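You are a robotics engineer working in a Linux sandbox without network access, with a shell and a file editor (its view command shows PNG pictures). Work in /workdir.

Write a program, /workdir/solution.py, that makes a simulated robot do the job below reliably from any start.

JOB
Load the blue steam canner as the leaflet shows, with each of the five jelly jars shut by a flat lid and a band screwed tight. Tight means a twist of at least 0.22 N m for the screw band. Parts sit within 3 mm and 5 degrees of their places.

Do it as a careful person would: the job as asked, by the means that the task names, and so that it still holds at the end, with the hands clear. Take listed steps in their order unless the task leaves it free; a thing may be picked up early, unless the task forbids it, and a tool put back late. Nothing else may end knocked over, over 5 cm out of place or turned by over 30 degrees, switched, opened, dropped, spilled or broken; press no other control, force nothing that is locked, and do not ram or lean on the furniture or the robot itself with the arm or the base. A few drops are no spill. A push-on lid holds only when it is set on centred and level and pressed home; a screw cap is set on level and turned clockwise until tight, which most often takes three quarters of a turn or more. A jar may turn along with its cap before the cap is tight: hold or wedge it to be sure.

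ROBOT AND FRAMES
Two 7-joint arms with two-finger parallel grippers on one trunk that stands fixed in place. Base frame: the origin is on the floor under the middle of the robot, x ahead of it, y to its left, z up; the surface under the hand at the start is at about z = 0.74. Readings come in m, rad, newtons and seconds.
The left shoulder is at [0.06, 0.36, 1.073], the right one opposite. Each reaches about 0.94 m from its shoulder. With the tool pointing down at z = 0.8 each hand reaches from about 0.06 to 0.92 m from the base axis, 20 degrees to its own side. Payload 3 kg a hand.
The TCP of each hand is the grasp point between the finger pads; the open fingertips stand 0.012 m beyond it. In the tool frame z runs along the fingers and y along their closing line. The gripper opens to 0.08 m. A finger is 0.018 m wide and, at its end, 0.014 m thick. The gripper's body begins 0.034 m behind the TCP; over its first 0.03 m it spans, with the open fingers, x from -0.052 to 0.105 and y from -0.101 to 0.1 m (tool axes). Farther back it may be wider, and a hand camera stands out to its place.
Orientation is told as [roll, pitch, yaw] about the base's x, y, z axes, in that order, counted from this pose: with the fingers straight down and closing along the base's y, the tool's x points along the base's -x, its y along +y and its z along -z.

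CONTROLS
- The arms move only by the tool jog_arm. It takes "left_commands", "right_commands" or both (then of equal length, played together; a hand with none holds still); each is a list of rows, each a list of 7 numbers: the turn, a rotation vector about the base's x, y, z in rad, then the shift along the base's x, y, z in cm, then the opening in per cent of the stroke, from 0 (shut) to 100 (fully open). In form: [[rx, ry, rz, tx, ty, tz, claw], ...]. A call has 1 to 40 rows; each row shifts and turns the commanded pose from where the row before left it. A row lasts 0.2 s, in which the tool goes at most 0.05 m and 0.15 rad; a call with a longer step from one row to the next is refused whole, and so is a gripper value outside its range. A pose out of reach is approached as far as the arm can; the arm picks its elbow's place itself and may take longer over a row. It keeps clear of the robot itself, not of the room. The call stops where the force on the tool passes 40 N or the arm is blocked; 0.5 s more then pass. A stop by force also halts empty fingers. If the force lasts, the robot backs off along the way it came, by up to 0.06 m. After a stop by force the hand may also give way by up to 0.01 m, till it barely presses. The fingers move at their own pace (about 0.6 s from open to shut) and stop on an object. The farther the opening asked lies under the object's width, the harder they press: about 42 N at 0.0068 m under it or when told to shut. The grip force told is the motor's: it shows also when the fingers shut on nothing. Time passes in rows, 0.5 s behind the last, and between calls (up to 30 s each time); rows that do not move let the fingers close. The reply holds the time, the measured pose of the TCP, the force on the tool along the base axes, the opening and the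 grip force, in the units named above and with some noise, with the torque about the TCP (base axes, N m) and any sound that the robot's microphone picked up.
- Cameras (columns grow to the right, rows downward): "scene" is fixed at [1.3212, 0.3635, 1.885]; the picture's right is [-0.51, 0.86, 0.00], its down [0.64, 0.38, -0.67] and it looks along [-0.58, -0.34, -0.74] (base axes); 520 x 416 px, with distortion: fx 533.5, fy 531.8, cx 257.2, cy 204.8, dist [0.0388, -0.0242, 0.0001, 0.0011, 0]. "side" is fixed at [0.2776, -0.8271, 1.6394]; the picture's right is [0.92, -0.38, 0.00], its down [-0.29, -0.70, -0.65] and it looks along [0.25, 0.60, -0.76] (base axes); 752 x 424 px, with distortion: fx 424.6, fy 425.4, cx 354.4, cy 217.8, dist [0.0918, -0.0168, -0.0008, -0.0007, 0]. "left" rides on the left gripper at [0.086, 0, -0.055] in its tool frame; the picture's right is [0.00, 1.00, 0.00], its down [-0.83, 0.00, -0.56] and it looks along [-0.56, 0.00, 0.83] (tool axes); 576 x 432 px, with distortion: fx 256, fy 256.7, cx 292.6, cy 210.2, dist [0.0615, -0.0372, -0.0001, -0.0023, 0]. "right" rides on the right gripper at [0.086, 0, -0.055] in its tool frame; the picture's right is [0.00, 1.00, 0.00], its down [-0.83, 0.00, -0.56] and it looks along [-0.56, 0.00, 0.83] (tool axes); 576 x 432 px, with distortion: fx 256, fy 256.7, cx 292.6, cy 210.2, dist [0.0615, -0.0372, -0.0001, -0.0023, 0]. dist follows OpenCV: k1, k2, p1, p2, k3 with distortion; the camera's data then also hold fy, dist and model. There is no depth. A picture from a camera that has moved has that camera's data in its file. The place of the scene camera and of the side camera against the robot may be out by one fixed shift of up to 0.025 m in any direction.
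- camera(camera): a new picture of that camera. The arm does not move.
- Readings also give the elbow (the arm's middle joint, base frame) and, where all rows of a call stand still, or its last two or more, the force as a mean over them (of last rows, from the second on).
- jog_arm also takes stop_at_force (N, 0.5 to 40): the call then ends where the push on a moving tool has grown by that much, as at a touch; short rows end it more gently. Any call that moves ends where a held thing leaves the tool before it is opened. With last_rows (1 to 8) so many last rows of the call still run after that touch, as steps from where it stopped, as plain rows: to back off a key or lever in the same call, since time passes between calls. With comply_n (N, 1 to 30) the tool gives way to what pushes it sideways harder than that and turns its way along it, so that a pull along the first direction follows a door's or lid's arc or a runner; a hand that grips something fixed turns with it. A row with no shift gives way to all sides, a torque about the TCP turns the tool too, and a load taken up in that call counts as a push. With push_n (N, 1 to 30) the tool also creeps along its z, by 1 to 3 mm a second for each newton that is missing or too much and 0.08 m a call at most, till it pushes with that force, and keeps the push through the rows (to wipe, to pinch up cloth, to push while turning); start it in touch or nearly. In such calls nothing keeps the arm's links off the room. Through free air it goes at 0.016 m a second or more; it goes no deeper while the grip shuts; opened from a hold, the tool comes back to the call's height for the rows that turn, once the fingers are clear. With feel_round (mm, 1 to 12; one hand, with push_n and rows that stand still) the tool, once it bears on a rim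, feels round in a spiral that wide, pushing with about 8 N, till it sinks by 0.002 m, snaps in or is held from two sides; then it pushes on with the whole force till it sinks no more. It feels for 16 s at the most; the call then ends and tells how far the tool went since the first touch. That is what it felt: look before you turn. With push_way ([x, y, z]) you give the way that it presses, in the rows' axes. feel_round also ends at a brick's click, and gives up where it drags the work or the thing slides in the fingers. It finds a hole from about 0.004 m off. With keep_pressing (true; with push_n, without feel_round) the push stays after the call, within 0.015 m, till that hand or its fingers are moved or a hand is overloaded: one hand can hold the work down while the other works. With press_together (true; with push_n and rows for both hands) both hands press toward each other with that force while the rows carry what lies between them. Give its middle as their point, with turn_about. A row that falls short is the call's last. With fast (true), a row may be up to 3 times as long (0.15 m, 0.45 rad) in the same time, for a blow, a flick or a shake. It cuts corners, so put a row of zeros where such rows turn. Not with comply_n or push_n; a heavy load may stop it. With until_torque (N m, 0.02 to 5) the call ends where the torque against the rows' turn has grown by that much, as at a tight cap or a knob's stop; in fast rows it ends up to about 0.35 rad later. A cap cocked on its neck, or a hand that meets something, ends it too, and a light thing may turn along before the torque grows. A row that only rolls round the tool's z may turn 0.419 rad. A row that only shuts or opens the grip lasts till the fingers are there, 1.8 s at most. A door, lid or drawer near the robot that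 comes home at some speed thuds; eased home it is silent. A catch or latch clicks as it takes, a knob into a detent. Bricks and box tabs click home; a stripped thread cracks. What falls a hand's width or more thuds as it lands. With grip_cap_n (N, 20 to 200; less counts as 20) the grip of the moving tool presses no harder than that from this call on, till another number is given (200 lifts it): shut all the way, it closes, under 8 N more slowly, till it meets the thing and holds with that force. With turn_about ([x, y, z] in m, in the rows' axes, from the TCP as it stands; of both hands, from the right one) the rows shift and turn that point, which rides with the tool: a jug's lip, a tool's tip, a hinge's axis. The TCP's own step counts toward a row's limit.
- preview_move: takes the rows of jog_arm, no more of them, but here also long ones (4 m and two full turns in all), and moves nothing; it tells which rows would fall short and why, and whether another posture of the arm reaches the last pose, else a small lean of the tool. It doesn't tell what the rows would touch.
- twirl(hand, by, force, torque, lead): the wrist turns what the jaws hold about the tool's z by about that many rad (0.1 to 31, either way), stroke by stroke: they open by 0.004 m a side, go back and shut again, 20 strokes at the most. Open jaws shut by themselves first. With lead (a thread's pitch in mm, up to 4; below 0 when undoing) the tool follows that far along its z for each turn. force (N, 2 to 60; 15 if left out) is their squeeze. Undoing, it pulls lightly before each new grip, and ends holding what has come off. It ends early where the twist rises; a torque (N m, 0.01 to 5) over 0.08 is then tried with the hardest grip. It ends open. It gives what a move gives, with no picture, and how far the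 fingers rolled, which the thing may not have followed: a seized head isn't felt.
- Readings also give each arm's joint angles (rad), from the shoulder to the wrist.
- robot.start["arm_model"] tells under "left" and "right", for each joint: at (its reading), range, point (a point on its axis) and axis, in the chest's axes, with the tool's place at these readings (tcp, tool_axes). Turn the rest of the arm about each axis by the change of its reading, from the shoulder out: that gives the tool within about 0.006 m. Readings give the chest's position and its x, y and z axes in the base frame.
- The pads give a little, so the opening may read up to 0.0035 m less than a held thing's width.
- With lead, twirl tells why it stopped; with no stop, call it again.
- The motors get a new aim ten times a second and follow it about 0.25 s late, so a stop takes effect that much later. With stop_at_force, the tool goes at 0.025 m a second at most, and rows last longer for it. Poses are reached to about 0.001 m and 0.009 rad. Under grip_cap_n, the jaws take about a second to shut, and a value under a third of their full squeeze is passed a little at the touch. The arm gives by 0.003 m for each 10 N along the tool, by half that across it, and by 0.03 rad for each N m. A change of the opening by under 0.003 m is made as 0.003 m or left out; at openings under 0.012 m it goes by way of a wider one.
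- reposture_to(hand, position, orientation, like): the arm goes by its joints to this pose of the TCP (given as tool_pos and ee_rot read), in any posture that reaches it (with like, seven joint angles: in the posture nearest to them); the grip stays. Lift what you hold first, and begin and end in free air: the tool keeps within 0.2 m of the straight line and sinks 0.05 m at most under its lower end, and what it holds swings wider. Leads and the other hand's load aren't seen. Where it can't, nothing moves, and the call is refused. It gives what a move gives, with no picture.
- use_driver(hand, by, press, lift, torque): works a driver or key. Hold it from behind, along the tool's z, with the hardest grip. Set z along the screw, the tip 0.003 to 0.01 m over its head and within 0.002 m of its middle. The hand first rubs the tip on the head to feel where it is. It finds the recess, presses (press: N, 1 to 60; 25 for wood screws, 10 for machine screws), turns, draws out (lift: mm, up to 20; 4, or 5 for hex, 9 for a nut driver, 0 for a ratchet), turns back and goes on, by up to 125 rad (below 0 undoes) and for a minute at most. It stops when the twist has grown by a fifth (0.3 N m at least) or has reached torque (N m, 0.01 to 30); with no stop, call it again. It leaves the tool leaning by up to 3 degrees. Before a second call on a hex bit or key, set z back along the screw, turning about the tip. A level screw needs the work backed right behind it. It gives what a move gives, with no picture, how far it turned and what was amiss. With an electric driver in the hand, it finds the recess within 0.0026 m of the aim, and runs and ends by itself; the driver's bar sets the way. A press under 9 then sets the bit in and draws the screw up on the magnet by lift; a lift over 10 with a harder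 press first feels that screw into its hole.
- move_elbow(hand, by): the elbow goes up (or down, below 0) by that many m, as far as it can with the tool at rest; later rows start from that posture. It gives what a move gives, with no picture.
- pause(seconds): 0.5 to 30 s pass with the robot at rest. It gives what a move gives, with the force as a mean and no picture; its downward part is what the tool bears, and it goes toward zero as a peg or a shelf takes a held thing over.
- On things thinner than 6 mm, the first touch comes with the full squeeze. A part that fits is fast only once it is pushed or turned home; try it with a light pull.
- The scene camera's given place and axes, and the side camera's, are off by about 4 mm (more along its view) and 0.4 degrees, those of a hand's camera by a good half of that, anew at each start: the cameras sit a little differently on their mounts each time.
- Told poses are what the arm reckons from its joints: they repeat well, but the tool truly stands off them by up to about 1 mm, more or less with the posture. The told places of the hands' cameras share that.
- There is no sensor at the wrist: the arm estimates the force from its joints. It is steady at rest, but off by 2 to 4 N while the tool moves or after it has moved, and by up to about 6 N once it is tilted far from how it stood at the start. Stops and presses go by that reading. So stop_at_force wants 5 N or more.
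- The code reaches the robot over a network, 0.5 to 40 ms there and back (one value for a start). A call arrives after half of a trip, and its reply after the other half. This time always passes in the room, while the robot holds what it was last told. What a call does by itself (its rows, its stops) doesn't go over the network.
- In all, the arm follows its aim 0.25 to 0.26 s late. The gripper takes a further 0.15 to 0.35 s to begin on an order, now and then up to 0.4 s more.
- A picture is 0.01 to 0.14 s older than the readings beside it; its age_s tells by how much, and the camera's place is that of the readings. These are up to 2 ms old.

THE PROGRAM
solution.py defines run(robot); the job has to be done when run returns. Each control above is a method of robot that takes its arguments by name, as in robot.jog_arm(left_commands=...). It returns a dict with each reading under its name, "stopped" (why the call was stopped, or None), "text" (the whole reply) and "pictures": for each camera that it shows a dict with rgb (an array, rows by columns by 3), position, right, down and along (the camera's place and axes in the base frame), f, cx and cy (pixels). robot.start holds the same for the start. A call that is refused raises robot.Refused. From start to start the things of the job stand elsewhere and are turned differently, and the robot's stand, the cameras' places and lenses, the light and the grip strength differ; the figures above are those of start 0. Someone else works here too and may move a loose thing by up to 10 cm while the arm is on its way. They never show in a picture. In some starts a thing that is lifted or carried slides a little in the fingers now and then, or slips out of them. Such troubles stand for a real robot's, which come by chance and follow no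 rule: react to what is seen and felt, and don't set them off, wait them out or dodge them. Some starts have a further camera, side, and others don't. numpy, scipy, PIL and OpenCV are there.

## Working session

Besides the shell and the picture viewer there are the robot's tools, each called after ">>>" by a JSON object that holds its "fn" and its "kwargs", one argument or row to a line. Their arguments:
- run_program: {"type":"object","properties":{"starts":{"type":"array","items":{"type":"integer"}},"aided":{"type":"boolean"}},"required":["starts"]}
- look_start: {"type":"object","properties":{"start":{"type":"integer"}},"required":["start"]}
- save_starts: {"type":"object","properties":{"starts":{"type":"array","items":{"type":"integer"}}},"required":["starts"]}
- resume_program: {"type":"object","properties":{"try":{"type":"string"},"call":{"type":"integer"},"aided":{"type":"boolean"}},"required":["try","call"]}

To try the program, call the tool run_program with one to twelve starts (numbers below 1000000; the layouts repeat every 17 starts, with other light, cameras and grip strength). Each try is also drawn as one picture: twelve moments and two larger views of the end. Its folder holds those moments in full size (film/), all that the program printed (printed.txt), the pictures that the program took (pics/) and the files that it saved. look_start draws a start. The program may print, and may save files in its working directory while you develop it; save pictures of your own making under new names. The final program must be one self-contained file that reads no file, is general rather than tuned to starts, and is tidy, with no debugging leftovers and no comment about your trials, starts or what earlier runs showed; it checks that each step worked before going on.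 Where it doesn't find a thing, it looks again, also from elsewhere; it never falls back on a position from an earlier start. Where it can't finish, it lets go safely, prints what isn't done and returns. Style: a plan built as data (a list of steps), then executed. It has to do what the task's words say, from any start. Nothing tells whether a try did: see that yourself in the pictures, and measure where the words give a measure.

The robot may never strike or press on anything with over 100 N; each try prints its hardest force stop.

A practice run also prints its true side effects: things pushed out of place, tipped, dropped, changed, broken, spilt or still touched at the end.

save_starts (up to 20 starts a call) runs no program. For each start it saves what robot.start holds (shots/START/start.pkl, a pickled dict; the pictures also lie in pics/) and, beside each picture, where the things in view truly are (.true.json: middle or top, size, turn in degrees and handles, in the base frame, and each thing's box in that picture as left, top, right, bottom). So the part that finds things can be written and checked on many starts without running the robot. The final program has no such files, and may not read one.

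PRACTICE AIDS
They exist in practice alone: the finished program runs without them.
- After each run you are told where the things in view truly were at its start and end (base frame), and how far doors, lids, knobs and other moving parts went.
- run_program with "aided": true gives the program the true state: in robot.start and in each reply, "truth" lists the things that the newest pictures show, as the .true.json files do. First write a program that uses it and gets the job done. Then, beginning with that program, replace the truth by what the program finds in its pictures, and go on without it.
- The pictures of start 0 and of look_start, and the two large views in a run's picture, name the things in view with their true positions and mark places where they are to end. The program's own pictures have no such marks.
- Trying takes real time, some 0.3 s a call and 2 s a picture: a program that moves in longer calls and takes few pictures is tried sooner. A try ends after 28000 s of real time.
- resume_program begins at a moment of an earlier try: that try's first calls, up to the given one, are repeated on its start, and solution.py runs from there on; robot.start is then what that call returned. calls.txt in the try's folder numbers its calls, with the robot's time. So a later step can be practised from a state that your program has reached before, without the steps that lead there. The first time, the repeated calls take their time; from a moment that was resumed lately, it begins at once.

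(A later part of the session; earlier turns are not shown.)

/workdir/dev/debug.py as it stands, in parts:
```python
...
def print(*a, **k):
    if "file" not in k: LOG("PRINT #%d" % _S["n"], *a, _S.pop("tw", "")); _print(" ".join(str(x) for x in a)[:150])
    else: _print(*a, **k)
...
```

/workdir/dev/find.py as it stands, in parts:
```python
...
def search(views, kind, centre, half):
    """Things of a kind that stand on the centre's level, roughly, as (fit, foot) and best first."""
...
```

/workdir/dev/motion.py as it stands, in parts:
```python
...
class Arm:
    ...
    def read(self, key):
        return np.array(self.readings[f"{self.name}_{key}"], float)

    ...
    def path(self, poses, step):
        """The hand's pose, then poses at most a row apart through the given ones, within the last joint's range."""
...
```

```bash
cd /workdir/runs; ls -d 052*; cat 052_start310/printed.txt; ls 052_start310; ls 052_start310/pics | wc -l; ls 052_start310/pics | sed -n 1,400p | grep png | tr '\n' ' '; head -c 1200 052_start310/calls.txt; echo; cat 052_start310/pics/$(ls 052_start310/pics | grep json | sed -n 30p)
```

```text
052_start306
052_start308
052_start309
052_start310
052_start312
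052_start314
052_start315
052_start316
052_start319
052_start320
052_start321
052_start322
lid 2 on its jar: the lid isn't where it was
lid 5 on its jar: the right hand has no room or reach there
lid 5 on its jar: the right hand has no room or reach there
lid 5 on its jar: the right hand has no room or reach there
lid 5 on its jar: the right hand has no room or reach there
lid 5 on its jar: the right hand has no room or reach there
lid 5 on its jar: the lid isn't where it was
lid 5 on its jar: the right hand has no room or reach there
lid 5 on its jar: the right hand has no room or reach there
lid 5 on its jar: the lid isn't where it was
lid 5 on its jar: the lid isn't where it was
lid 5 on its jar: the right hand has no room or reach there
lid 5 on its jar: the lid isn't where it was
Not done: lid 5 on its jar, band 1 on its jar, band 1 screwed down, band 1 tight, band 2 on its jar, band 2 screwed down, band 2 tight, band 3 on its jar, band 3 screwed down, band 3 tight, band 4 on its jar, band 4 screwed down, band 4 tight, band 5 on its jar, band 5 screwed down, band 5 tight, rack in the pan's middle, dome on the pan, thermometer into the dome.
calls.txt
film
film.png
pics
printed.txt
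solution.py
444
000_left.png 000_right.png 000_scene.png 000_side.png 004_left.png 008_right.png 010_right.png 013_right.png 017_left.png 019_left.png 023_right.png 026_right.png 028_right.png 031_right.png 033_right.png 036_right.png 039_right.png 041_right.png 051_right.png 060_right.png 064_left.png 067_left.png 069_left.png 072_left.png 074_left.png 083_left.png 093_left.png 095_left.png 097_left.png 107_left.png 116_left.png 118_left.png 120_left.png 129_left.png 138_left.png 140_left.png 142_left.png 151_left.png 160_left.png 162_left.png 164_left.png 173_left.png 181_left.png 186_right.png 188_right.png 198_right.png 206_right.png 208_right.png 210_right.png 220_right.png 229_right.png 231_right.png 233_right.png 241_left.png 244_right.png 246_right.png 249_right.png 252_left.png 254_left.png 258_right.png 260_right.png 262_right.png 264_right.png 274_right.png 282_right.png 285_right.png 287_right.png 289_right.png 298_right.png 307_right.png 309_right.png 311_right.png 321_right.png 329_right.png 332_left.png 334_left.png 337_left.png 339_left.png 346_left.png 350_right.png 352_right.png 354_right.png 357_left.png 359_left.png 363_right.png 365_right.png 367_right.png 369_right.png 371_right.png 373_right.png 380_left.png 383_right.png 385_right.png 387_right.png 390_left.png 392_left.png 396_right.png 398_right.png 402_left.png 404_left.png 406_left.png 409_left.png 416_left.png 419_right.png 421_right.png 423_right.png 426_left.png 429_left.png 432_right.png 434_right.png 437_left.png 439_left.png 441_left.png 444_left.png 451_left.png 454_right.png 456_right.png 458_right.png 461_left.png 463_left.png 467_right.png 469_right.png 473_left.png 475_left.png 477_left.png 479_left.png 487_left.png 490_right.png 492_right.png 494_right.png 497_left.png 499_left.png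 502_right.png 505_right.png 507_right.png 509_right.png 511_right.png 513_right.png 515_right.png 517_right.png 519_right.png 525_left.png 528_right.png 531_right.png 533_right.png 536_left.png 538_left.png 541_right.png 543_right.png 547_left.png 549_left.png 552_left.png 554_left.png 561_left.png 564_right.png 566_right.png 568_right.png 571_left.png 573_left.png 577_right.png 579_right.png 581_right.png 583_right.png 585_right.png 587_right.png 593_left.png 596_right.png 598_right.png 600_right.png 604_left.png 606_left.png 609_right.png 611_right.png 613_right.png 615_right.png 617_right.png 619_right.png 621_right.png 623_right.png 625_right.png 633_left.png 636_right.png 638_right.png 640_right.png 643_left.png 645_left.png 648_right.png 650_right.png 652_right.png 654_right.png 657_right.png 659_right.png 661_right.png 663_right.png 665_right.png 671_left.png 674_right.png 676_right.png 678_right.png 681_left.png 1 3.5 s jog_arm
2 5.7 s jog_arm
3 5.7 s camera
4 8.3 s jog_arm
5 10.8 s jog_arm
6 10.8 s camera
7 14.4 s jog_arm
8 14.4 s camera
9 17.6 s jog_arm
10 17.6 s camera
11 20.6 s jog_arm
12 23.9 s jog_arm
13 23.9 s camera
14 27.0 s jog_arm
15 27.1 s camera
16 43.4 s jog_arm
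17 46.9 s jog_arm
18 46.9 s camera
19 51.6 s jog_arm
20 51.6 s camera
21 56.4 s jog_arm
22 56.4 s camera
23 63.5 s jog_arm
24 63.5 s camera
25 68.5 s jog_arm
26 68.5 s camera
27 73.5 s jog_arm
28 73.5 s camera
29 78.2 s jog_arm
30 78.2 s camera
31 79.6 s jog_arm
32 79.6 s camera
33 80.7 s jog_arm
34 81.8 s jog_arm
35 83.0 s jog_arm
36 84.7 s jog_arm
37 85.8 s jog_arm
38 87.1 s jog_arm
39 90.6 s jog_arm
40 90.6 s camera
41 91.7 s jog_arm
42 92.8 s jog_arm
43 94.0 s jog_arm
44 100.3 s jog_arm
45 101.5 s jog_arm
46 103.0 s jog_arm
47 104.3 s jog_arm
48 104.3 s camera
49 109.2 s jog_arm
50 113.3 s jog_arm
51 113.3 s camera
52 118.1 s jog_arm
53 118.1 s camera
54 122.9 s jog_arm
55 122.9 s camera
56 132.9 s jog_arm
57 132.9 s camera
58 134.3 s jog_arm
59 134.3 s camera
60 135.5 s jog_arm
61 136.6 s jog_arm
62 137.7 s jog_arm
63 139.8 s jog_arm
64 141.4 s jog_arm
65 142.8 s jog_arm
66 146.9 s jog_arm
67 146.9 s camera
68 14
{"position": [0.6654, 0.0386, 0.9478], "right": [0.9939, 0.1106, -0.0024], "down": [0.0878, -0.7755, 0.6252], "along": [0.0673, -0.6215, -0.7805], "f": 256.0, "cx": 292.6, "cy": 210.2, "fy": 256.7, "dist": [0.0615, -0.0372, -0.0001, -0.0023, 0], "model": "radial", "age_s": 0.109}
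```

```bash
cd /workdir/runs; cat 052_start321/printed.txt; grep -n -i -E "left the tool|thud|sound" 052_start321/calls.txt | head; grep -n -i -E "left the tool|thud|sound" 052_start310/calls.txt | head; wc -l 052_start3{10,21}/calls.txt
```

```text
jar 5 into the rack: the left arm was stopped in row 4 (left hand): the held thing left the tool; the commanded pose is now the measured one
jar 5 into the rack: the left hand has no room or reach there
jar 5 into the rack: the left hand has no room or reach there
jar 5 into the rack: the left hand has no room or reach there
jar 5 into the rack: the jar isn't where it was
lid 4 on its jar: the place for the lid isn't where it was
lid 4 on its jar: the place for the lid isn't where it was
lid 4 on its jar: the place for the lid isn't where it was
lid 4 on its jar: the place for the lid isn't where it was
lid 4 on its jar: the place for the lid isn't where it was
lid 4 on its jar: the place for the lid isn't where it was
lid 4 on its jar: the place for the lid isn't where it was
lid 4 on its jar: the place for the lid isn't where it was
lid 4 on its jar: the place for the lid isn't where it was
lid 4 on its jar: the place for the lid isn't where it was
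lid 4 on its jar: the place for the lid isn't where it was
lid 4 on its jar: the place for the lid isn't where it was
Not done: lid 4 on its jar, lid 5 on its jar, band 1 on its jar, band 1 screwed down, band 1 tight, band 2 on its jar, band 2 screwed down, band 2 tight, band 3 on its jar, band 3 screwed down, band 3 tight, band 4 on its jar, band 4 screwed down, band 4 tight, band 5 on its jar, band 5 screwed down, band 5 tight, rack in the pan's middle, dome on the pan, thermometer into the dome.
  685 052_start310/calls.txt
  928 052_start321/calls.txt
 1613 total
```

```bash
cd /workdir; cat > dev/pp.py <<'E'
import sys,cv2,numpy as np,glob
sys.path.insert(0,'/workdir/dev')
run=sys.argv[1]; n=int(sys.argv[2]); ims=[]
for a in sys.argv[3:]:
    f=glob.glob(f'/workdir/runs/{run}/pics/{a}_*.png')[0]; im=cv2.imread(f); cv2.putText(im,f.split('/')[-1],(5,20),0,.6,(0,255,255),2); ims.append(im)
while len(ims)%n: ims.append(ims[0]*0)
cv2.imwrite('/workdir/v/a.png',np.vstack([np.hstack(ims[i:i+n]) for i in range(0,len(ims),n)]))
E
python3 dev/pp.py 052_start310 3 206 208 210 220 229 231 233 260 262 274 282 287
```

```text
(no output)
```

View /workdir/v/a.png

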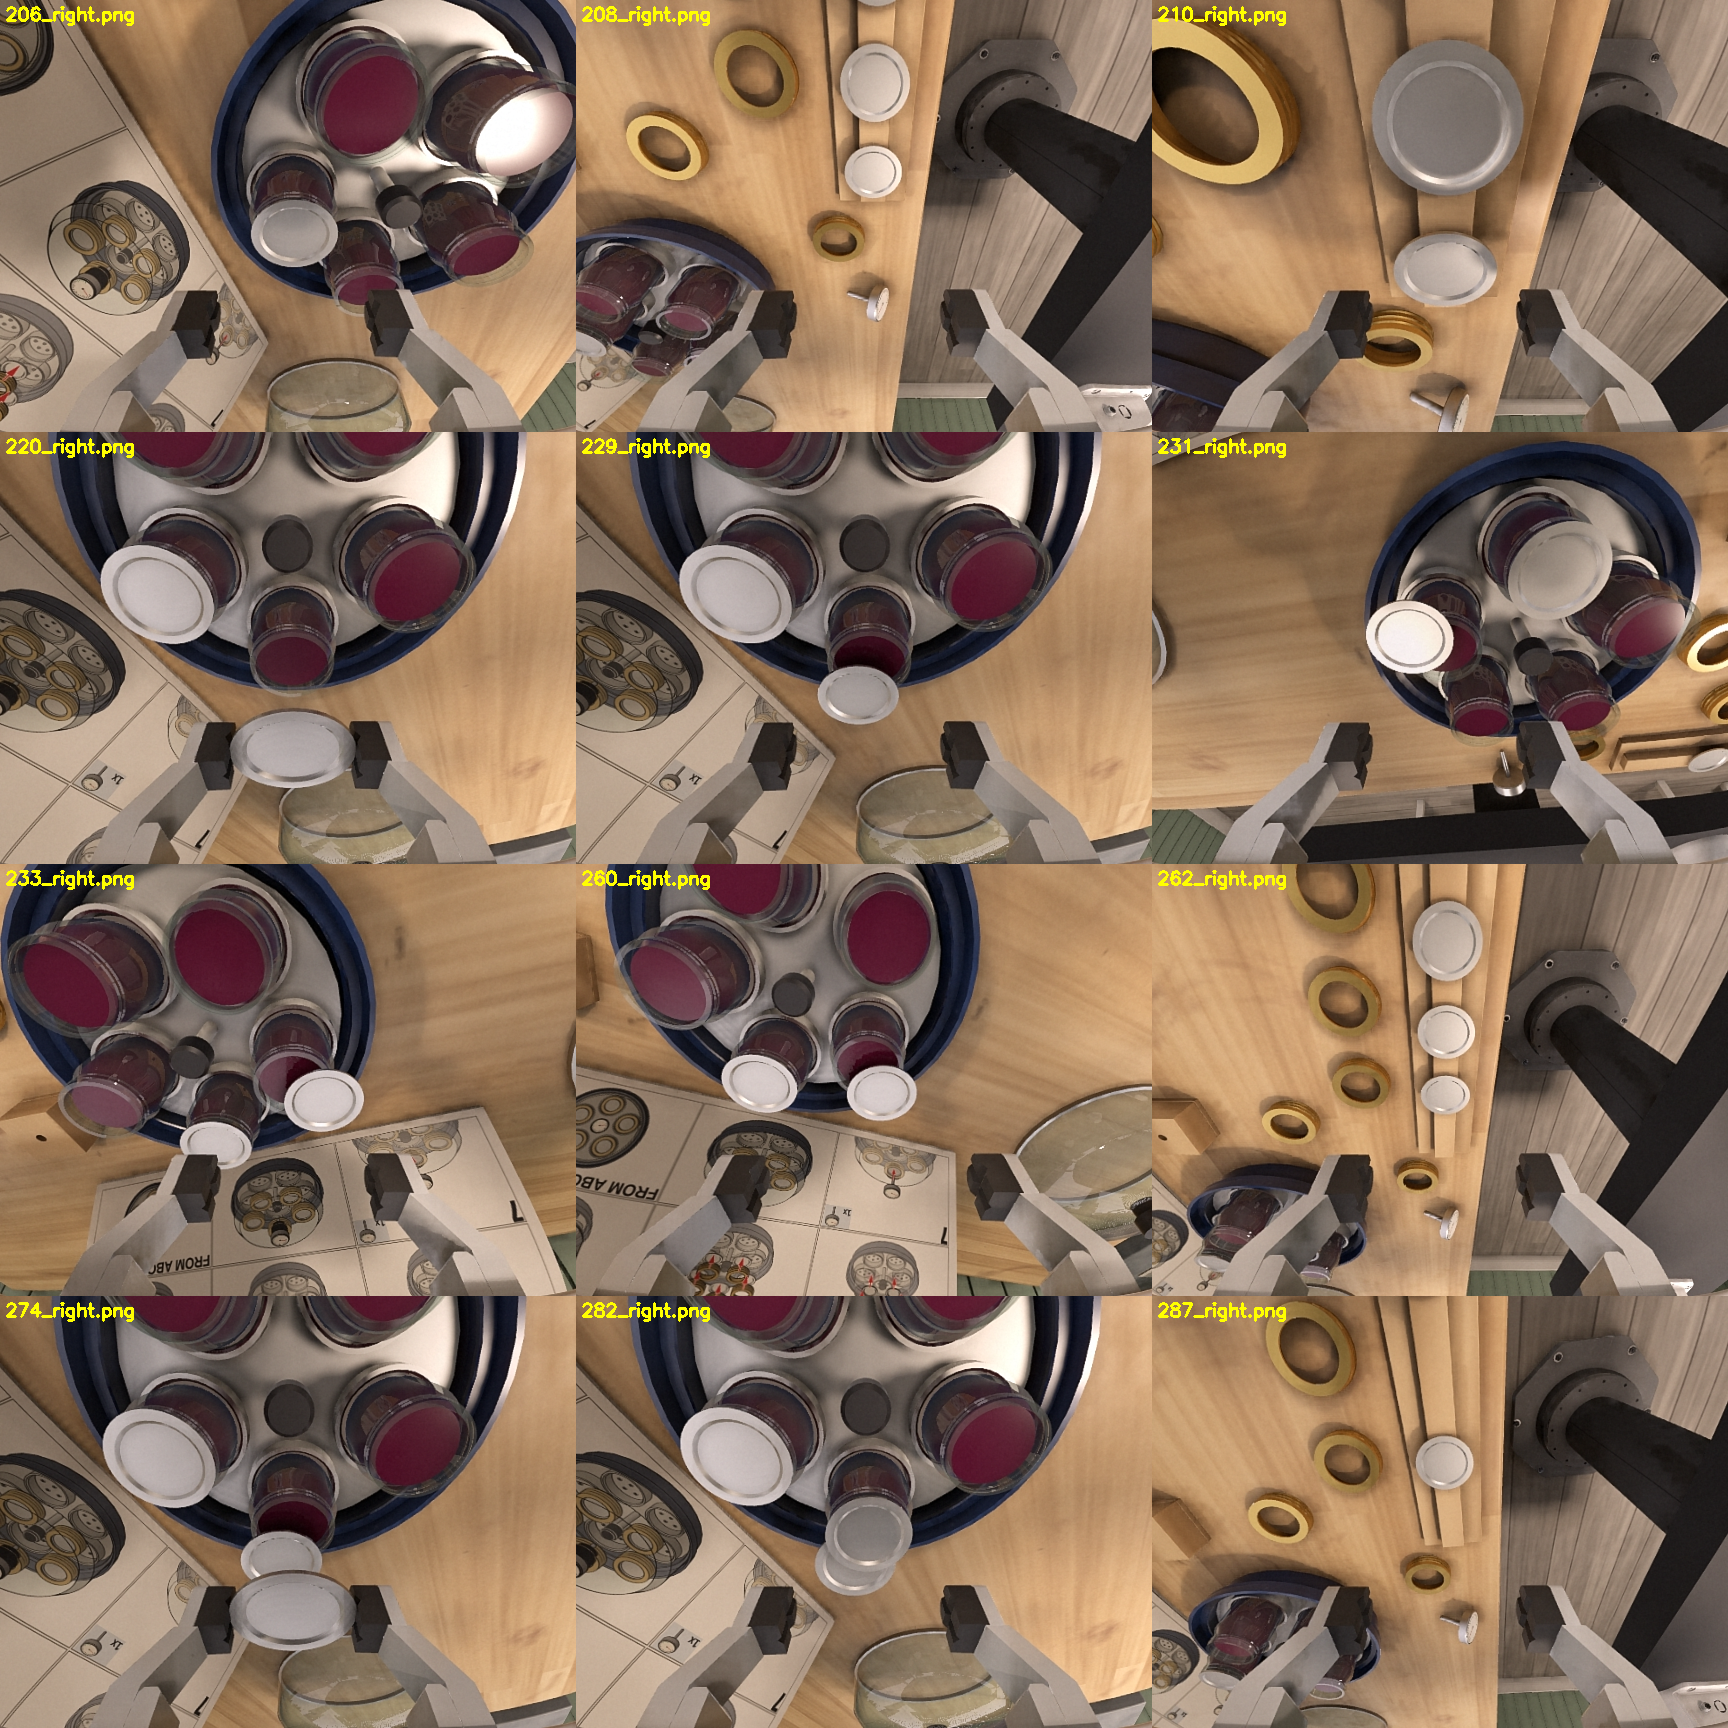

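```bash
cd /workdir/runs; awk '$4=="camera"{n++; print n, $0}' 052_start310/calls.txt | sed -n 38,48p; ls 052_start310/pics | grep png | tail -n +5 | awk '{print NR,$0}' | sed -n 38,48p; sed -n 160,205p 052_start310/calls.txt | tr '\n' ';'; for n in 198 206 210 220 229 274 282; do cat 052_start310/pics/${n}_right.json | cut -c1-150; echo; done; ls 052_start310/film
```

```text
38 147 259.1 s camera
39 154 268.9 s camera
40 158 279.8 s camera
41 160 281.4 s camera
42 169 296.3 s camera
43 177 304.8 s camera
44 179 308.1 s camera
45 181 309.6 s camera
46 190 323.6 s camera
47 198 331.8 s camera
48 200 336.8 s camera
38 173_left.png
39 181_left.png
40 186_right.png
41 188_right.png
42 198_right.png
43 206_right.png
44 208_right.png
45 210_right.png
46 220_right.png
47 229_right.png
48 231_right.png
160 281.4 s camera;161 282.6 s jog_arm;162 283.7 s jog_arm;163 284.8 s jog_arm;164 286.1 s jog_arm;165 289.2 s jog_arm;166 290.5 s jog_arm;167 291.8 s jog_arm;168 296.3 s jog_arm;169 296.3 s camera;170 297.5 s jog_arm;171 298.6 s jog_arm;172 299.7 s jog_arm;173 301.0 s jog_arm;174 302.1 s jog_arm;175 303.6 s jog_arm;176 304.7 s jog_arm;177 304.8 s camera;178 308.0 s jog_arm;179 308.1 s camera;180 309.6 s jog_arm;181 309.6 s camera;182 310.8 s jog_arm;183 311.9 s jog_arm;184 313.0 s jog_arm;185 314.1 s jog_arm;186 317.4 s jog_arm;187 318.8 s jog_arm;188 320.1 s jog_arm;189 323.6 s jog_arm;190 323.6 s camera;191 324.8 s jog_arm;192 325.9 s jog_arm;193 327.0 s jog_arm;194 328.3 s jog_arm;195 329.2 s jog_arm;196 330.7 s jog_arm;197 331.8 s jog_arm;198 331.8 s camera;199 336.8 s jog_arm;200 336.8 s camera;201 343.8 s jog_arm;202 343.8 s camera;203 345.0 s jog_arm;204 346.1 s jog_arm;205 347.2 s jog_arm;{"position": [0.7023, -0.0805, 0.9204], "right": [-0.9784, 0.2069, -0.0046], "down":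 [0.1682, 0.8081, 0.5646], "along": [0.1205, 0.5516, -0.8253], "f"

{"position": [0.703, -0.0819, 0.9202], "right": [-0.9784, 0.2067, -0.0009], "down": [0.1698, 0.8062, 0.5668], "along": [0.1178, 0.5544, -0.8239], "f":

{"position": [0.4467, -0.2329, 0.842], "right": [-1.0, -0.0008, -0.0017], "down": [-0.0016, 0.8284, 0.5601], "along": [0.001, 0.5602, -0.8284], "f": 2

{"position": [0.6477, -0.0169, 0.9201], "right": [-0.9123, 0.4095, -0.0002], "down": [0.3377, 0.7525, 0.5654], "along": [0.2318, 0.5158, -0.8248], "f"

{"position": [0.6483, -0.0163, 0.9211], "right": [-0.9109, 0.4126, -0.0009], "down": [0.3411, 0.7543, 0.5609], "along": [0.2322, 0.5106, -0.8278], "f"

{"position": [0.649, -0.0162, 0.9207], "right": [-0.914, 0.4056, -0.0007], "down": [0.3368, 0.7597, 0.5563], "along": [0.2262, 0.5082, -0.831], "f": 2

{"position": [0.6493, -0.0173, 0.9218], "right": [-0.9139, 0.406, 0.0034], "down": [0.3375, 0.7548, 0.5624], "along": [0.2258, 0.5152, -0.8268], "f": 

00_0s.png
01_52s.png
02_100s.png
03_158s.png
04_224s.png
05_312s.png
06_480s.png
07_673s.png
08_893s.png
09_1048s.png
10_1228s.png
11_1425s.png
```

```bash
cd /workdir; cp solution.py dev/final_v1.py; cat > dev/x10.py <<'E'
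import numpy as np
def run(robot):
    s=robot.start
    print(s['text'][:900])
    def show():
        r=robot.camera(camera='right')
        print(np.round(r['right_tool_pos'],4), r['right_width'], [(t['centre'],t['tilt']) for t in r['truth'] if ('sealing' in t['name'] or 'jelly' in t['name']) and np.linalg.norm(np.array(t['centre'][:2])-r['right_tool_pos'][:2])<0.04])
    show()
    r=robot.jog_arm(right_commands=[[0,0,0,0,0,0,72.5]],grip_cap_n=200); print(r['clock']-s['clock'], r['right_width']); show()
    r=robot.jog_arm(right_commands=[[0,0,0,0,0,1,72.5]]*2+[[0,0,0,0,0,0,72.5]]*2); show()
E
cp dev/x10.py solution.py
```

```text
(no output)
```

>>> {"fn": "resume_program", "kwargs": {
  "try": "052_start310",
  "call": 194,
  "aided": true
}}

```text
start 310: the program crashed; ended at 328 s after 1 calls; force stops 0; side effects: jc flat is still touched; picture: runs/053_start310/film.png
truly, at the start (base frame, m): canner pan middle [0.66, 0.01, 0.759], turned -90.0 degrees; jar rack middle [0.691, -0.326, 0.771], turned -88.0 degrees; small jelly jar middle [0.483, 0.482, 0.769], turned -124.0 degrees; flat sealing lid middle [0.446, -0.147, 0.76], turned -90.0 degrees; small jelly jar middle [0.536, 0.378, 0.769], turned -13.0 degrees; flat sealing lid middle [0.446, -0.21, 0.76], turned -90.0 degrees; small jelly jar middle [0.474, 0.263, 0.769], turned 25.0 degrees; flat sealing lid middle [0.445, -0.273, 0.76], turned -90.0 degrees; small jelly jar middle [0.483, 0.101, 0.769], turned -67.0 degrees; flat sealing lid middle [0.445, -0.336, 0.76], turned -90.0 degrees; small jelly jar middle [0.613, 0.192, 0.769], turned 129.0 degrees; flat sealing lid middle [0.444, -0.399, 0.76], turned -90.0 degrees; glass canner dome middle [0.735, 0.387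, 0.787], turned -65.0 degrees; dial thermometer middle [0.454, 0.021, 0.752], turned 163.0 degrees; screw band middle [0.48, -0.066, 0.746], turned -96.0 degrees; screw band middle [0.526, -0.212, 0.746], turned -93.0 degrees
truly, at the end (base frame, m): canner pan middle [0.66, 0.01, 0.759], turned -90.0 degrees; jar rack middle [0.661, 0.008, 0.775], turned -58.0 degrees; small jelly jar middle [0.677, -0.05, 0.784], turned -178.0 degrees; flat sealing lid middle [0.683, 0.062, 0.823], turned -115.0 degrees; small jelly jar middle [0.72, 0.004, 0.784], turned 24.0 degrees; flat sealing lid middle [0.446, -0.21, 0.76], turned -90.0 degrees; small jelly jar middle [0.611, -0.025, 0.784], turned 62.0 degrees; flat sealing lid middle [0.445, -0.273, 0.76], turned -90.0 degrees; small jelly jar middle [0.683, 0.063, 0.784], turned -91.0 degrees; flat sealing lid middle [0.445, -0.336, 0.76], turned -90.0 degrees; small jelly jar middle [0.614, 0.046, 0.784], turned 148.0 degrees; flat sealing lid middle [0.719, 0.003, 0.813], turned -102.0 degrees; glass canner dome middle [0.735, 0.387, 0.787], turned -65.0 degrees; dial thermometer middle [0.454, 0.021, 0.752], turned 163.0 degrees; screw band middle [0.48, -0.066, 0.746], turned -96.0 degrees; screw band middle [0.526, -0.212, 0.746], turned -93.0 degrees
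clock: 328.3
left_tool_pos: [0.4199, 0.4201, 1.0501]
left_ee_rot: [-0.002, -0.002, -0.002]
left_contact_force: [-0.7, -1.7, -0.3]
left_torque: [0.06, -0.03, 0.04]
left_width: 0.0637
left_grip_force: 0.1
left_joint angles: [-0.072, -0.552, -0.091, 2.665, -0.054, 1.025, -0.124]
left_elbow: [-0.0359, 0.3609, 1.385]
right_tool_pos: [0.6831, 0.0621, 0.8264]
right_ee_rot: [-0.001, -0.007, 1.145]
right_contact_force: [-0.3, 0.8, 1.8]
right_torque: [0.24, -0.01, -0.03]
right_width: 0.0443
right_grip_force: 18.4
right_joint angles: [0.614, 0.942, -0.026, 1.257, 0.03, 0.935, -0.565]
right_elbow: [0.3102, -0.187, 1.192]
right joints allow a turn about the tool's z of: [2.967, -3.316]
chest position: [-0.0002, -0.0001, 1.0729]
chest axes: [[1.0, 0.0, 0.0001], [0.0, 1.0, 0.0], [-0.0001, 0.0, 1.0]]
Traceback (most recent call last):
  File "solution.py", line 8, in run
    show()
    ~~~~^^
  File "solution.py", line 7, in show
    print(np.round(r['right_tool_pos'],4), r['right_width'], [(t['centre'],t['tilt']) for t in r['truth'] if ('sealing' in t['name'] or 'jelly' in t['name']) and np.linalg.norm(np.array(t['centre'][:2])-r['right_tool_pos'][:2])<0.04])
                   ~^^^^^^^^^^^^^^^^^^
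KeyError: 'right_tool_pos'
```

```bash
cd /workdir; cat > dev/x10.py <<'E'
import numpy as np
def run(robot):
    s=robot.start
    def show(q):
        r=robot.camera(camera='right')
        print(q['clock'],np.round(q['right_tool_pos'],4), q['right_width'], [(t['centre'],t['tilt']) for t in r['truth'] if ('sealing' in t['name'] or 'jelly' in t['name']) and np.linalg.norm(np.array(t['centre'][:2])-q['right_tool_pos'][:2])<0.04])
    r=robot.jog_arm(right_commands=[[0,0,0,0,0,0,72.5]],grip_cap_n=200); show(r)
    r=robot.jog_arm(right_commands=[[0,0,0,0,0,1,72.5]]*2+[[0,0,0,0,0,0,72.5]]*2); show(r)
E
cp dev/x10.py solution.py
```

```text
(no output)
```

>>> {"fn": "resume_program", "kwargs": {
  "try": "052_start310",
  "call": 194,
  "aided": true
}}

```text
start 310: the program ran to its end; ended at 331 s after 4 calls; force stops 0; side effects: none; picture: runs/054_start310/film.png
truly, at the start (base frame, m): canner pan middle [0.66, 0.01, 0.759], turned -90.0 degrees; jar rack middle [0.691, -0.326, 0.771], turned -88.0 degrees; small jelly jar middle [0.483, 0.482, 0.769], turned -124.0 degrees; flat sealing lid middle [0.446, -0.147, 0.76], turned -90.0 degrees; small jelly jar middle [0.536, 0.378, 0.769], turned -13.0 degrees; flat sealing lid middle [0.446, -0.21, 0.76], turned -90.0 degrees; small jelly jar middle [0.474, 0.263, 0.769], turned 25.0 degrees; flat sealing lid middle [0.445, -0.273, 0.76], turned -90.0 degrees; small jelly jar middle [0.483, 0.101, 0.769], turned -67.0 degrees; flat sealing lid middle [0.445, -0.336, 0.76], turned -90.0 degrees; small jelly jar middle [0.613, 0.192, 0.769], turned 129.0 degrees; flat sealing lid middle [0.444, -0.399, 0.76], turned -90.0 degrees; glass canner dome middle [0.735, 0.387, 0.787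], turned -65.0 degrees; dial thermometer middle [0.454, 0.021, 0.752], turned 163.0 degrees; screw band middle [0.48, -0.066, 0.746], turned -96.0 degrees; screw band middle [0.526, -0.212, 0.746], turned -93.0 degrees
truly, at the end (base frame, m): canner pan middle [0.66, 0.01, 0.759], turned -90.0 degrees; jar rack middle [0.661, 0.008, 0.775], turned -58.0 degrees; small jelly jar middle [0.677, -0.05, 0.784], turned -178.0 degrees; flat sealing lid middle [0.697, 0.078, 0.815], turned -103.0 degrees; small jelly jar middle [0.72, 0.004, 0.784], turned 24.0 degrees; flat sealing lid middle [0.446, -0.21, 0.76], turned -90.0 degrees; small jelly jar middle [0.611, -0.025, 0.784], turned 62.0 degrees; flat sealing lid middle [0.445, -0.273, 0.76], turned -90.0 degrees; small jelly jar middle [0.683, 0.063, 0.784], turned -91.0 degrees; flat sealing lid middle [0.445, -0.336, 0.76], turned -90.0 degrees; small jelly jar middle [0.614, 0.046, 0.784], turned 148.0 degrees; flat sealing lid middle [0.719, 0.003, 0.813], turned -102.0 degrees; glass canner dome middle [0.735, 0.387, 0.787], turned -65.0 degrees; dial thermometer middle [0.454, 0.021, 0.752], turned 163.0 degrees; screw band middle [0.48, -0.066, 0.746], turned -96.0 degrees; screw band middle [0.526, -0.212, 0.746], turned -93.0 degrees
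329.2 [0.6831 0.0621 0.8264] 0.0583 [([0.697, 0.078, 0.815], 0), ([0.683, 0.063, 0.784], 0)]
330.5 [0.6835 0.0622 0.8465] 0.0583 [([0.697, 0.078, 0.815], 0), ([0.683, 0.063, 0.784], 0)]
```

```bash
cd /workdir/runs; python3 - <<'E'
import glob,re,numpy as np,collections
res=collections.defaultdict(list)
for f in sorted(glob.glob('0*/log.txt')):
    L=open(f).read().split('\n')
    for i,l in enumerate(L):
        if re.search(r'#\d+ lower lid',l):
            for m in L[i+1:i+4]:
                if 'locate lid' in m:
                    g=re.search(r'moved \[\s*(\S+)\s+(\S+)\s*\]',m)
                    d=np.hypot(float(g[1]),float(g[2])) if g else 99
                    res[f[:3]].append(d)
                    if d>2.5: print(f[:-8],m[:150])
                    break
for k,v in res.items(): v=np.array(v); print(k,len(v),(v>2.5).sum(),np.median(v).round(1))
E
grep -h "slide" 051*/log.txt | awk '{print $4,$5}' | sort | uniq -c | sort -k2,2 -k3,3n | head -60
```

```text
019_start8  331.5 #189 locate lid [ 0.7678 -0.0703] moved [-2.   2.2] fit 0.44 err [0.8 1.7] z0.811 tilt 3
020_start14  378.2 #217 locate lid NONE near [0.7373 0.0161 0.8115] true [0.736, 0.016] z0.811 yaw -152 tilt 0
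020_start14  409.4 #238 locate lid NONE near [ 0.7325 -0.0965  0.8115] true [0.732, -0.097] z0.811 yaw 172 tilt 0
020_start14  441.8 #260 locate lid NONE near [ 0.6939 -0.0382  0.8115] true [0.693, -0.038] z0.811 yaw 178 tilt 0
020_start14  535.3 #328 locate lid NONE near [ 0.7244 -0.0919  0.8115] true [0.724, -0.092] z0.811 yaw -122 tilt 0
021_start14  355.1 #203 locate lid NONE near [0.7421 0.0186 0.8115] true [0.742, 0.019] z0.811 yaw -164 tilt 0
021_start14  413.5 #245 locate lid NONE near [ 0.6926 -0.0323  0.8115] true [0.692, -0.032] z0.811 yaw 172 tilt 0
021_start14  483.4 #292 locate lid NONE near [ 0.7897 -0.0883  0.8115] true [0.79, -0.088] z0.811 yaw -128 tilt 0
033_start59  396.1 #230 locate lid NONE near [ 0.7447 -0.1411  0.8115] true [0.744, -0.141] z0.856 yaw -140 tilt 0
033_start59  583.2 #315 locate lid [ 0.7427 -0.137 ] moved [-1.9  4.1] fit 0.40 err [-0.3  3. ] z0.811 tilt 0
036_start52  338.9 #193 locate lid [ 0.7258 -0.0085] moved [3.2 1.2] fit 0.48 err [-0.2  0.5] z0.811 tilt 3
036_start52  377.7 #220 locate lid [ 0.7658 -0.1091] moved [-0.4  8.1] fit 0.44 err [0.8 1.9] z0.809 tilt 6
036_start52  446.5 #268 locate lid [ 0.6915 -0.1162] moved [-3.6  5.3] fit 0.47 err [0.5 0.8] z0.810 tilt 6
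038_start55  297.9 #176 locate lid [0.7231 0.0083] moved [4.1 1.1] fit 0.42 err [-0.9  0.3] z0.810 tilt 4
038_start55  369.3 #225 locate lid [ 0.6803 -0.0424] moved [6.9 4.9] fit 0.43 err [2.3 1.6] z0.810 tilt 5
038_start78  310.4 #186 locate lid [ 0.6766 -0.0157] moved [ 5.7 -3.4] fit 0.43 err [0.6 0.3] z0.808 tilt 8
038_start83  493.0 #303 locate lid [0.7444 0.0089] moved [-6.9  7.8] fit 0.38 err [-2.6  0.9] z0.809 tilt 7
045_start108  471.4 #270 locate lid [ 0.7545 -0.0875] moved [3.6 5.2] fit 0.41 err [0.5 2.5] z0.810 tilt 4
045_start86  399.3 #234 locate lid [ 0.666 -0.055] moved [-5.6  1.6] fit 0.45 err [1. 1.] z0.810 tilt 5
045_start87  508.1 #315 locate lid [ 0.7209 -0.0819] moved [3.2 0.6] fit 0.54 err [0.9 1.1] z0.811 tilt 3
045_start94  510.9 #313 locate lid [0.6933 0.1004] moved [-4.6  7.1] fit 0.43 err [ 0.3 -1.6] z0.809 tilt 8
051_start215  597.8 #360 locate lid [0.6738 0.0007] moved [0.4 3.3] fit 0.51 
051_start218  577.4 #335 locate lid [ 0.7934 -0.0841] moved [3.8 2.9] fit 0.48 
051_start219  443.3 #278 locate lid [ 0.7456 -0.004 ] moved [-4.3 -3.1] fit 0.43 
013 15 0 0.6
017 20 0 0.6
019 40 1 0.6
020 19 4 0.6
021 40 3 0.6
022 1 0 0.9
029 4 0 0.6
032 3 0 0.8
033 43 2 0.5
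036 5 3 3.4
037 5 0 0.5
038 55 4 0.6
045 60 4 0.6
051 60 3 0.6
     68 band 0.0
      1 band 1.8
      1 band 2.6
      1 band 3.6
     14 dome 0.0
      3 dome 2.8
      1 dome 3.0
      1 dome 3.2
     60 jar 0.0
      1 jar 2.0
      1 jar 6.6
      1 rack -2.8
     10 rack 0.0
      1 rack 11.4
     60 shut jar
```

```bash
cd /workdir; cat dev/sm dev/lg
```

```text
#!/usr/bin/env python3
import sys,glob,re,os
for d in sorted(glob.glob('/workdir/runs/%s*'%sys.argv[1])):
    L=open(d+'/log.txt').read().split('\n'); tw=[]
    for l in L:
        if ' twist ' in l:
            v=[(float(a)+float(b))/2 for a,b in re.findall(r' (-?\d\.\d\d),(-?\d\.\d\d)(?![\d)])',l)]; tw.append('%.2f/%d'%(max(v),len(v)))
    print(os.path.basename(d),'twists',' '.join(tw),'sounds',sum('SOUND' in l for l in L),'reach',sum('out of reach' in l for l in L),'none',sum('NONE' in l for l in L))
#!/bin/bash
# lg run from_call to_call
awk -v a=$2 -v b=$3 '{ if (match($0,/#[0-9]+/)) n=substr($0,RSTART+1,RLENGTH-1)+0; if (n>=a && n<=b) print }' /workdir/runs/$1/log.txt | grep -v -e find_loose -e ' cpu ' | sed -e 's/stopped in row \([0-9]*\) ([a-z]* hand): the force on the tool chang.*/touch\1/' -e 's/  */ /g' -e 's/jog_arm //' -e "s/'stop_at_force': /f/" | cut -c1-${4:-190}
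```

```bash
cd /workdir/runs; dev=../dev; $dev/lg 045_start94 305 335 220; $dev/lg 051_start218 330 350 220; grep -h "lower lid" 019*/log.txt 021*/log.txt | head -8 | cut -c1-200;  grep -h -B3 "lower lid" 03[2-7]*/log.txt | grep -E "touch|stopped" | head -8 | cut -c1-250
```

```text
 502.4 #305 locate jar [0.6979 0.0934] moved [3.8 1.4] fit 0.38 err [ 0.9 -0.6] z0.755 tilt 0
 507.3 #309 lower lid -> [0.6979 0.0934 0.8138] at [0.6972 0.0931 0.8254] left 6.8 true [0.698, 0.093] z0.821 yaw -34 tilt 0
 510.9 #313 locate lid [0.6933 0.1004] moved [-4.6 7.1] fit 0.43 err [ 0.3 -1.6] z0.809 tilt 8
 522.7 #317 grasp [right lid [0.6979 0.0934 0.8195] 0.0460] -> at [0.6978 0.0933 0.8187] w 0.0449 true [0.701, 0.099] z0.811 yaw -34 tilt 5
 526.5 #321 locate lid [0.7006 0.0982] moved [2.8 4.8] fit 0.40 err [-0.4 -0.8] z0.810 tilt 6
 537.9 #325 grasp [right lid [0.6979 0.0934 0.8195] 0.0460] -> at [0.6988 0.0935 0.8189] w 0.0449 true [0.698, 0.094] z0.811 yaw -32 tilt 0
 541.7 #329 locate lid [0.6981 0.0931] moved [ 0.2 -0.2] fit 0.74 err [ 0.1 -0.9] z0.811 tilt 0
 541.7 #329 centre_lid [right [0.6979 0.0934 0.8115]] -> true [0.698, 0.094] z0.811 yaw -32 tilt 0 | true [0.698, 0.094] z0.755 yaw -146 tilt 0
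 541.7 STEP #329 band 1 on its jar
 541.7 #329 serve [right lid 0.7850] -> 2 
 541.7 #329 choose [right [[ 0.688 -0.13 0.755] [ 0.588 -0.06 0.755] [ 0.592 -0.244 0.755] [ 0.594 -0.166 0.755] [ 0.598 -0.342 0.755]] [0.6979 0.0934 0.8226] 0.0620 0.0000] -> [4 A(0.63,-0.00) A(1.26,-0.00)] 
 546.9 #331 locate band [ 0.5966 -0.3428] moved [-1.4 -0.8] fit 0.57 err [ 2.6 -177.8] z0.740 tilt 0
 548.5 #333 locate band [ 0.5961 -0.3428] moved [-0.6 0. ] fit 0.83 err [ 2.1 -177.8] z0.740 tilt 0
 573.6 #331 lower lid -> [ 0.7896 -0.087 0.8138] at [ 0.7895 -0.088 0.8256] left 6.5 
 577.4 #335 locate lid [ 0.7934 -0.0841] moved [3.8 2.9] fit 0.48 
 588.8 #339 grasp [right lid [ 0.7896 -0.087 0.8195] 0.0460] -> at [ 0.7894 -0.0863 0.8187] w 0.0442 
 592.4 #343 locate lid [ 0.7898 -0.0876] moved [ 0.1 -0.6] fit 0.69 
 592.4 #343 centre_lid [right [ 0.7896 -0.087 0.8115]] -> | 
 592.4 STEP #343 lid 5 on its jar
 592.4 #343 serve [right jar 0.7850] -> 2 
 592.4 #343 choose [right [[ 0.5013 -0.3853 0.763 ]] [ 0.7228 -0.0942 0.8243] 0.0580 0.0000] -> [0 A(1.57,-0.00) A(0.94,-0.00)] 
 596.1 #345 locate lid [ 0.4998 -0.3862] moved [-1.4 -0.9] fit 0.58 
 597.8 #347 locate lid [ 0.5 -0.3855] moved [0.1 0.7] fit 0.55 
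 298.5 #169 lower lid -> [ 0.6668 -0.1448  0.8155] at [ 0.6671 -0.1448  0.8265] left 0.4 true [0.667, -0.145] z0.816 yaw -93 tilt 0
 322.6 #188 lower lid -> [ 0.6315 -0.0841  0.8155] at [ 0.6313 -0.0839  0.826 ] left 0.1 true [0.632, -0.083] z0.816 yaw -99 tilt 0
 347.5 #207 lower lid -> [ 0.6205 -0.1975  0.8155] at [ 0.6202 -0.1972  0.8254] left -0.1 true [0.621, -0.197] z0.815 yaw -140 tilt 0
 372.3 #227 lower lid -> [ 0.5633 -0.0993  0.8155] at [ 0.5632 -0.0998  0.8264] left 0.6 true [0.563, -0.1] z0.816 yaw -105 tilt 1
 398.3 #247 lower lid -> [ 0.5548 -0.1684  0.8155] at [ 0.555  -0.1682  0.8266] left 0.4 true [0.555, -0.168] z0.816 yaw -56 tilt 0
 418.3 #234 lower lid -> [ 0.7624 -0.0196  0.8155] at [ 0.7629 -0.0193  0.8269] left 1.0 true [0.763, -0.02] z0.812 yaw -33 tilt 0
 443.1 #253 lower lid -> [ 0.7872 -0.0853  0.8155] at [ 0.7869 -0.0856  0.8264] left 0.3 true [0.787, -0.085] z0.815 yaw -107 tilt 1
 467.1 #272 lower lid -> [ 0.6922 -0.0223  0.8155] at [ 0.692  -0.0224  0.8268] left 0.1 true [0.691, -0.021] z0.815 yaw -41 tilt 0
 610.7    #324 right jog_arm {'stop_at_force': 5} [0.5299 0.0592 0.7526] yaw 1.47 F [-0.4 -0.4  1.5] T [ 0.18 -0.24  0.08] w 0.0580 stopped in row 9 (right hand): the force on the tool changed by as much as was asked; the commanded pose now l
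 879.6    #457 right jog_arm {'stop_at_force': 6} [ 0.7435 -0.1405  0.8264] yaw 2.19 F [0.2 0.2 3.8] T [ 0.21 -0.13 -0.07] w 0.0442 stopped in row 4 (right hand): the force on the tool changed by as much as was asked; the commanded pose now l
 968.6    #508 right jog_arm {'stop_at_force': 5} [ 0.6451 -0.3769  0.7524] yaw 0.73 F [-0.4  1.2  2.3] T [ 0.09 -0.2   0.  ] w 0.0580 stopped in row 15 (right hand): the force on the tool changed by as much as was asked; the commanded pose now 
1231.9    #634 right jog_arm {'stop_at_force': 5} [0.5315 0.0604 0.7527] yaw 1.47 F [ 0.8 -0.6  1.1] T [ 0.13 -0.1   0.07] w 0.0580 stopped in row 10 (right hand): the force on the tool changed by as much as was asked; the commanded pose now 
```

```bash
cd /workdir; cat > dev/x10.py <<'E'
import numpy as np
def run(robot):
    s=robot.start
    def show(q,tag):
        r=robot.camera(camera='right')
        print(tag,np.round(q['right_tool_pos'],4), q['right_width'],q['right_contact_force'], bool(q['stopped']),[(t['centre'],t['tilt']) for t in r['truth'] if ('sealing' in t['name'] or 'jelly' in t['name']) and np.linalg.norm(np.array(t['centre'][:2])-q['right_tool_pos'][:2])<0.04])
    p0=np.array(s['right_tool_pos']); y=np.array([-.91,.41,0]); q=s
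    for off in (0,0.4,0.8,1.3,-0.4,-0.8):
        for _ in range(2):
            d=(p0+y*off/1000-q['right_tool_pos'])*100
            q=robot.jog_arm(right_commands=[[0,0,0,*d,0]]+[[0]*7]*2)
        q=robot.jog_arm(right_commands=[[0,0,0,0,0,-.1,0]]*12,stop_at_force=6); show(q,off)
E
cp dev/x10.py solution.py
```

```text
(no output)
```

>>> {"fn": "resume_program", "kwargs": {
  "try": "052_start310",
  "call": 194,
  "aided": true
}}

```text
start 310: the program ran to its end; ended at 353 s after 24 calls; force stops 0; side effects: jc flat is still touched; jc jar is still touched; picture: runs/055_start310/film.png
truly, at the start (base frame, m): canner pan middle [0.66, 0.01, 0.759], turned -90.0 degrees; jar rack middle [0.691, -0.326, 0.771], turned -88.0 degrees; small jelly jar middle [0.483, 0.482, 0.769], turned -124.0 degrees; flat sealing lid middle [0.446, -0.147, 0.76], turned -90.0 degrees; small jelly jar middle [0.536, 0.378, 0.769], turned -13.0 degrees; flat sealing lid middle [0.446, -0.21, 0.76], turned -90.0 degrees; small jelly jar middle [0.474, 0.263, 0.769], turned 25.0 degrees; flat sealing lid middle [0.445, -0.273, 0.76], turned -90.0 degrees; small jelly jar middle [0.483, 0.101, 0.769], turned -67.0 degrees; flat sealing lid middle [0.445, -0.336, 0.76], turned -90.0 degrees; small jelly jar middle [0.613, 0.192, 0.769], turned 129.0 degrees; flat sealing lid middle [0.444, -0.399, 0.76], turned -90.0 degrees; glass canner dome middle [0.735, 0.387, 0.787], turned -65.0 degrees; dial thermometer middle [0.454, 0.021, 0.752], turned 163.0 degrees; screw band middle [0.48, -0.066, 0.746], turned -96.0 degrees; screw band middle [0.526, -0.212, 0.746], turned -93.0 degrees
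truly, at the end (base frame, m): canner pan middle [0.66, 0.01, 0.759], turned -90.0 degrees; jar rack middle [0.661, 0.008, 0.775], turned -58.0 degrees; small jelly jar middle [0.677, -0.05, 0.784], turned -178.0 degrees; flat sealing lid middle [0.684, 0.062, 0.822], turned -115.0 degrees; small jelly jar middle [0.72, 0.004, 0.784], turned 24.0 degrees; flat sealing lid middle [0.446, -0.21, 0.76], turned -90.0 degrees; small jelly jar middle [0.611, -0.025, 0.784], turned 62.0 degrees; flat sealing lid middle [0.445, -0.273, 0.76], turned -90.0 degrees; small jelly jar middle [0.684, 0.064, 0.784], turned -92.0 degrees; flat sealing lid middle [0.445, -0.336, 0.76], turned -90.0 degrees; small jelly jar middle [0.614, 0.046, 0.784], turned 148.0 degrees; flat sealing lid middle [0.719, 0.003, 0.813], turned -102.0 degrees; glass canner dome middle [0.735, 0.387, 0.787], turned -65.0 degrees; dial thermometer middle [0.454, 0.021, 0.752], turned 163.0 degrees; screw band middle [0.48, -0.066, 0.746], turned -96.0 degrees; screw band middle [0.526, -0.212, 0.746], turned -93.0 degrees
0 [0.6839 0.0626 0.8253] 0.0443 [0.1, -0.2, 2.4] True [([0.684, 0.063, 0.822], 0), ([0.683, 0.063, 0.784], 0)]
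0.4 [0.683  0.0626 0.8249] 0.0443 [0.3, -0.2, 1.0] True [([0.683, 0.062, 0.821], 1), ([0.684, 0.064, 0.784], 0)]
0.8 [0.6827 0.062  0.8248] 0.0443 [-0.7, -0.2, 1.2] True [([0.683, 0.062, 0.821], 1), ([0.684, 0.064, 0.784], 0)]
1.3 [0.6822 0.0627 0.8249] 0.0443 [-1.6, 0.3, 1.7] True [([0.682, 0.063, 0.821], 1), ([0.684, 0.064, 0.784], 0)]
-0.4 [0.6836 0.0625 0.8251] 0.0443 [-1.5, -0.2, 1.4] True [([0.684, 0.062, 0.822], 0), ([0.684, 0.064, 0.784], 0)]
-0.8 [0.6843 0.0624 0.8252] 0.0443 [-1.4, -0.8, 1.5] True [([0.684, 0.062, 0.822], 0), ([0.684, 0.064, 0.784], 0)]
```

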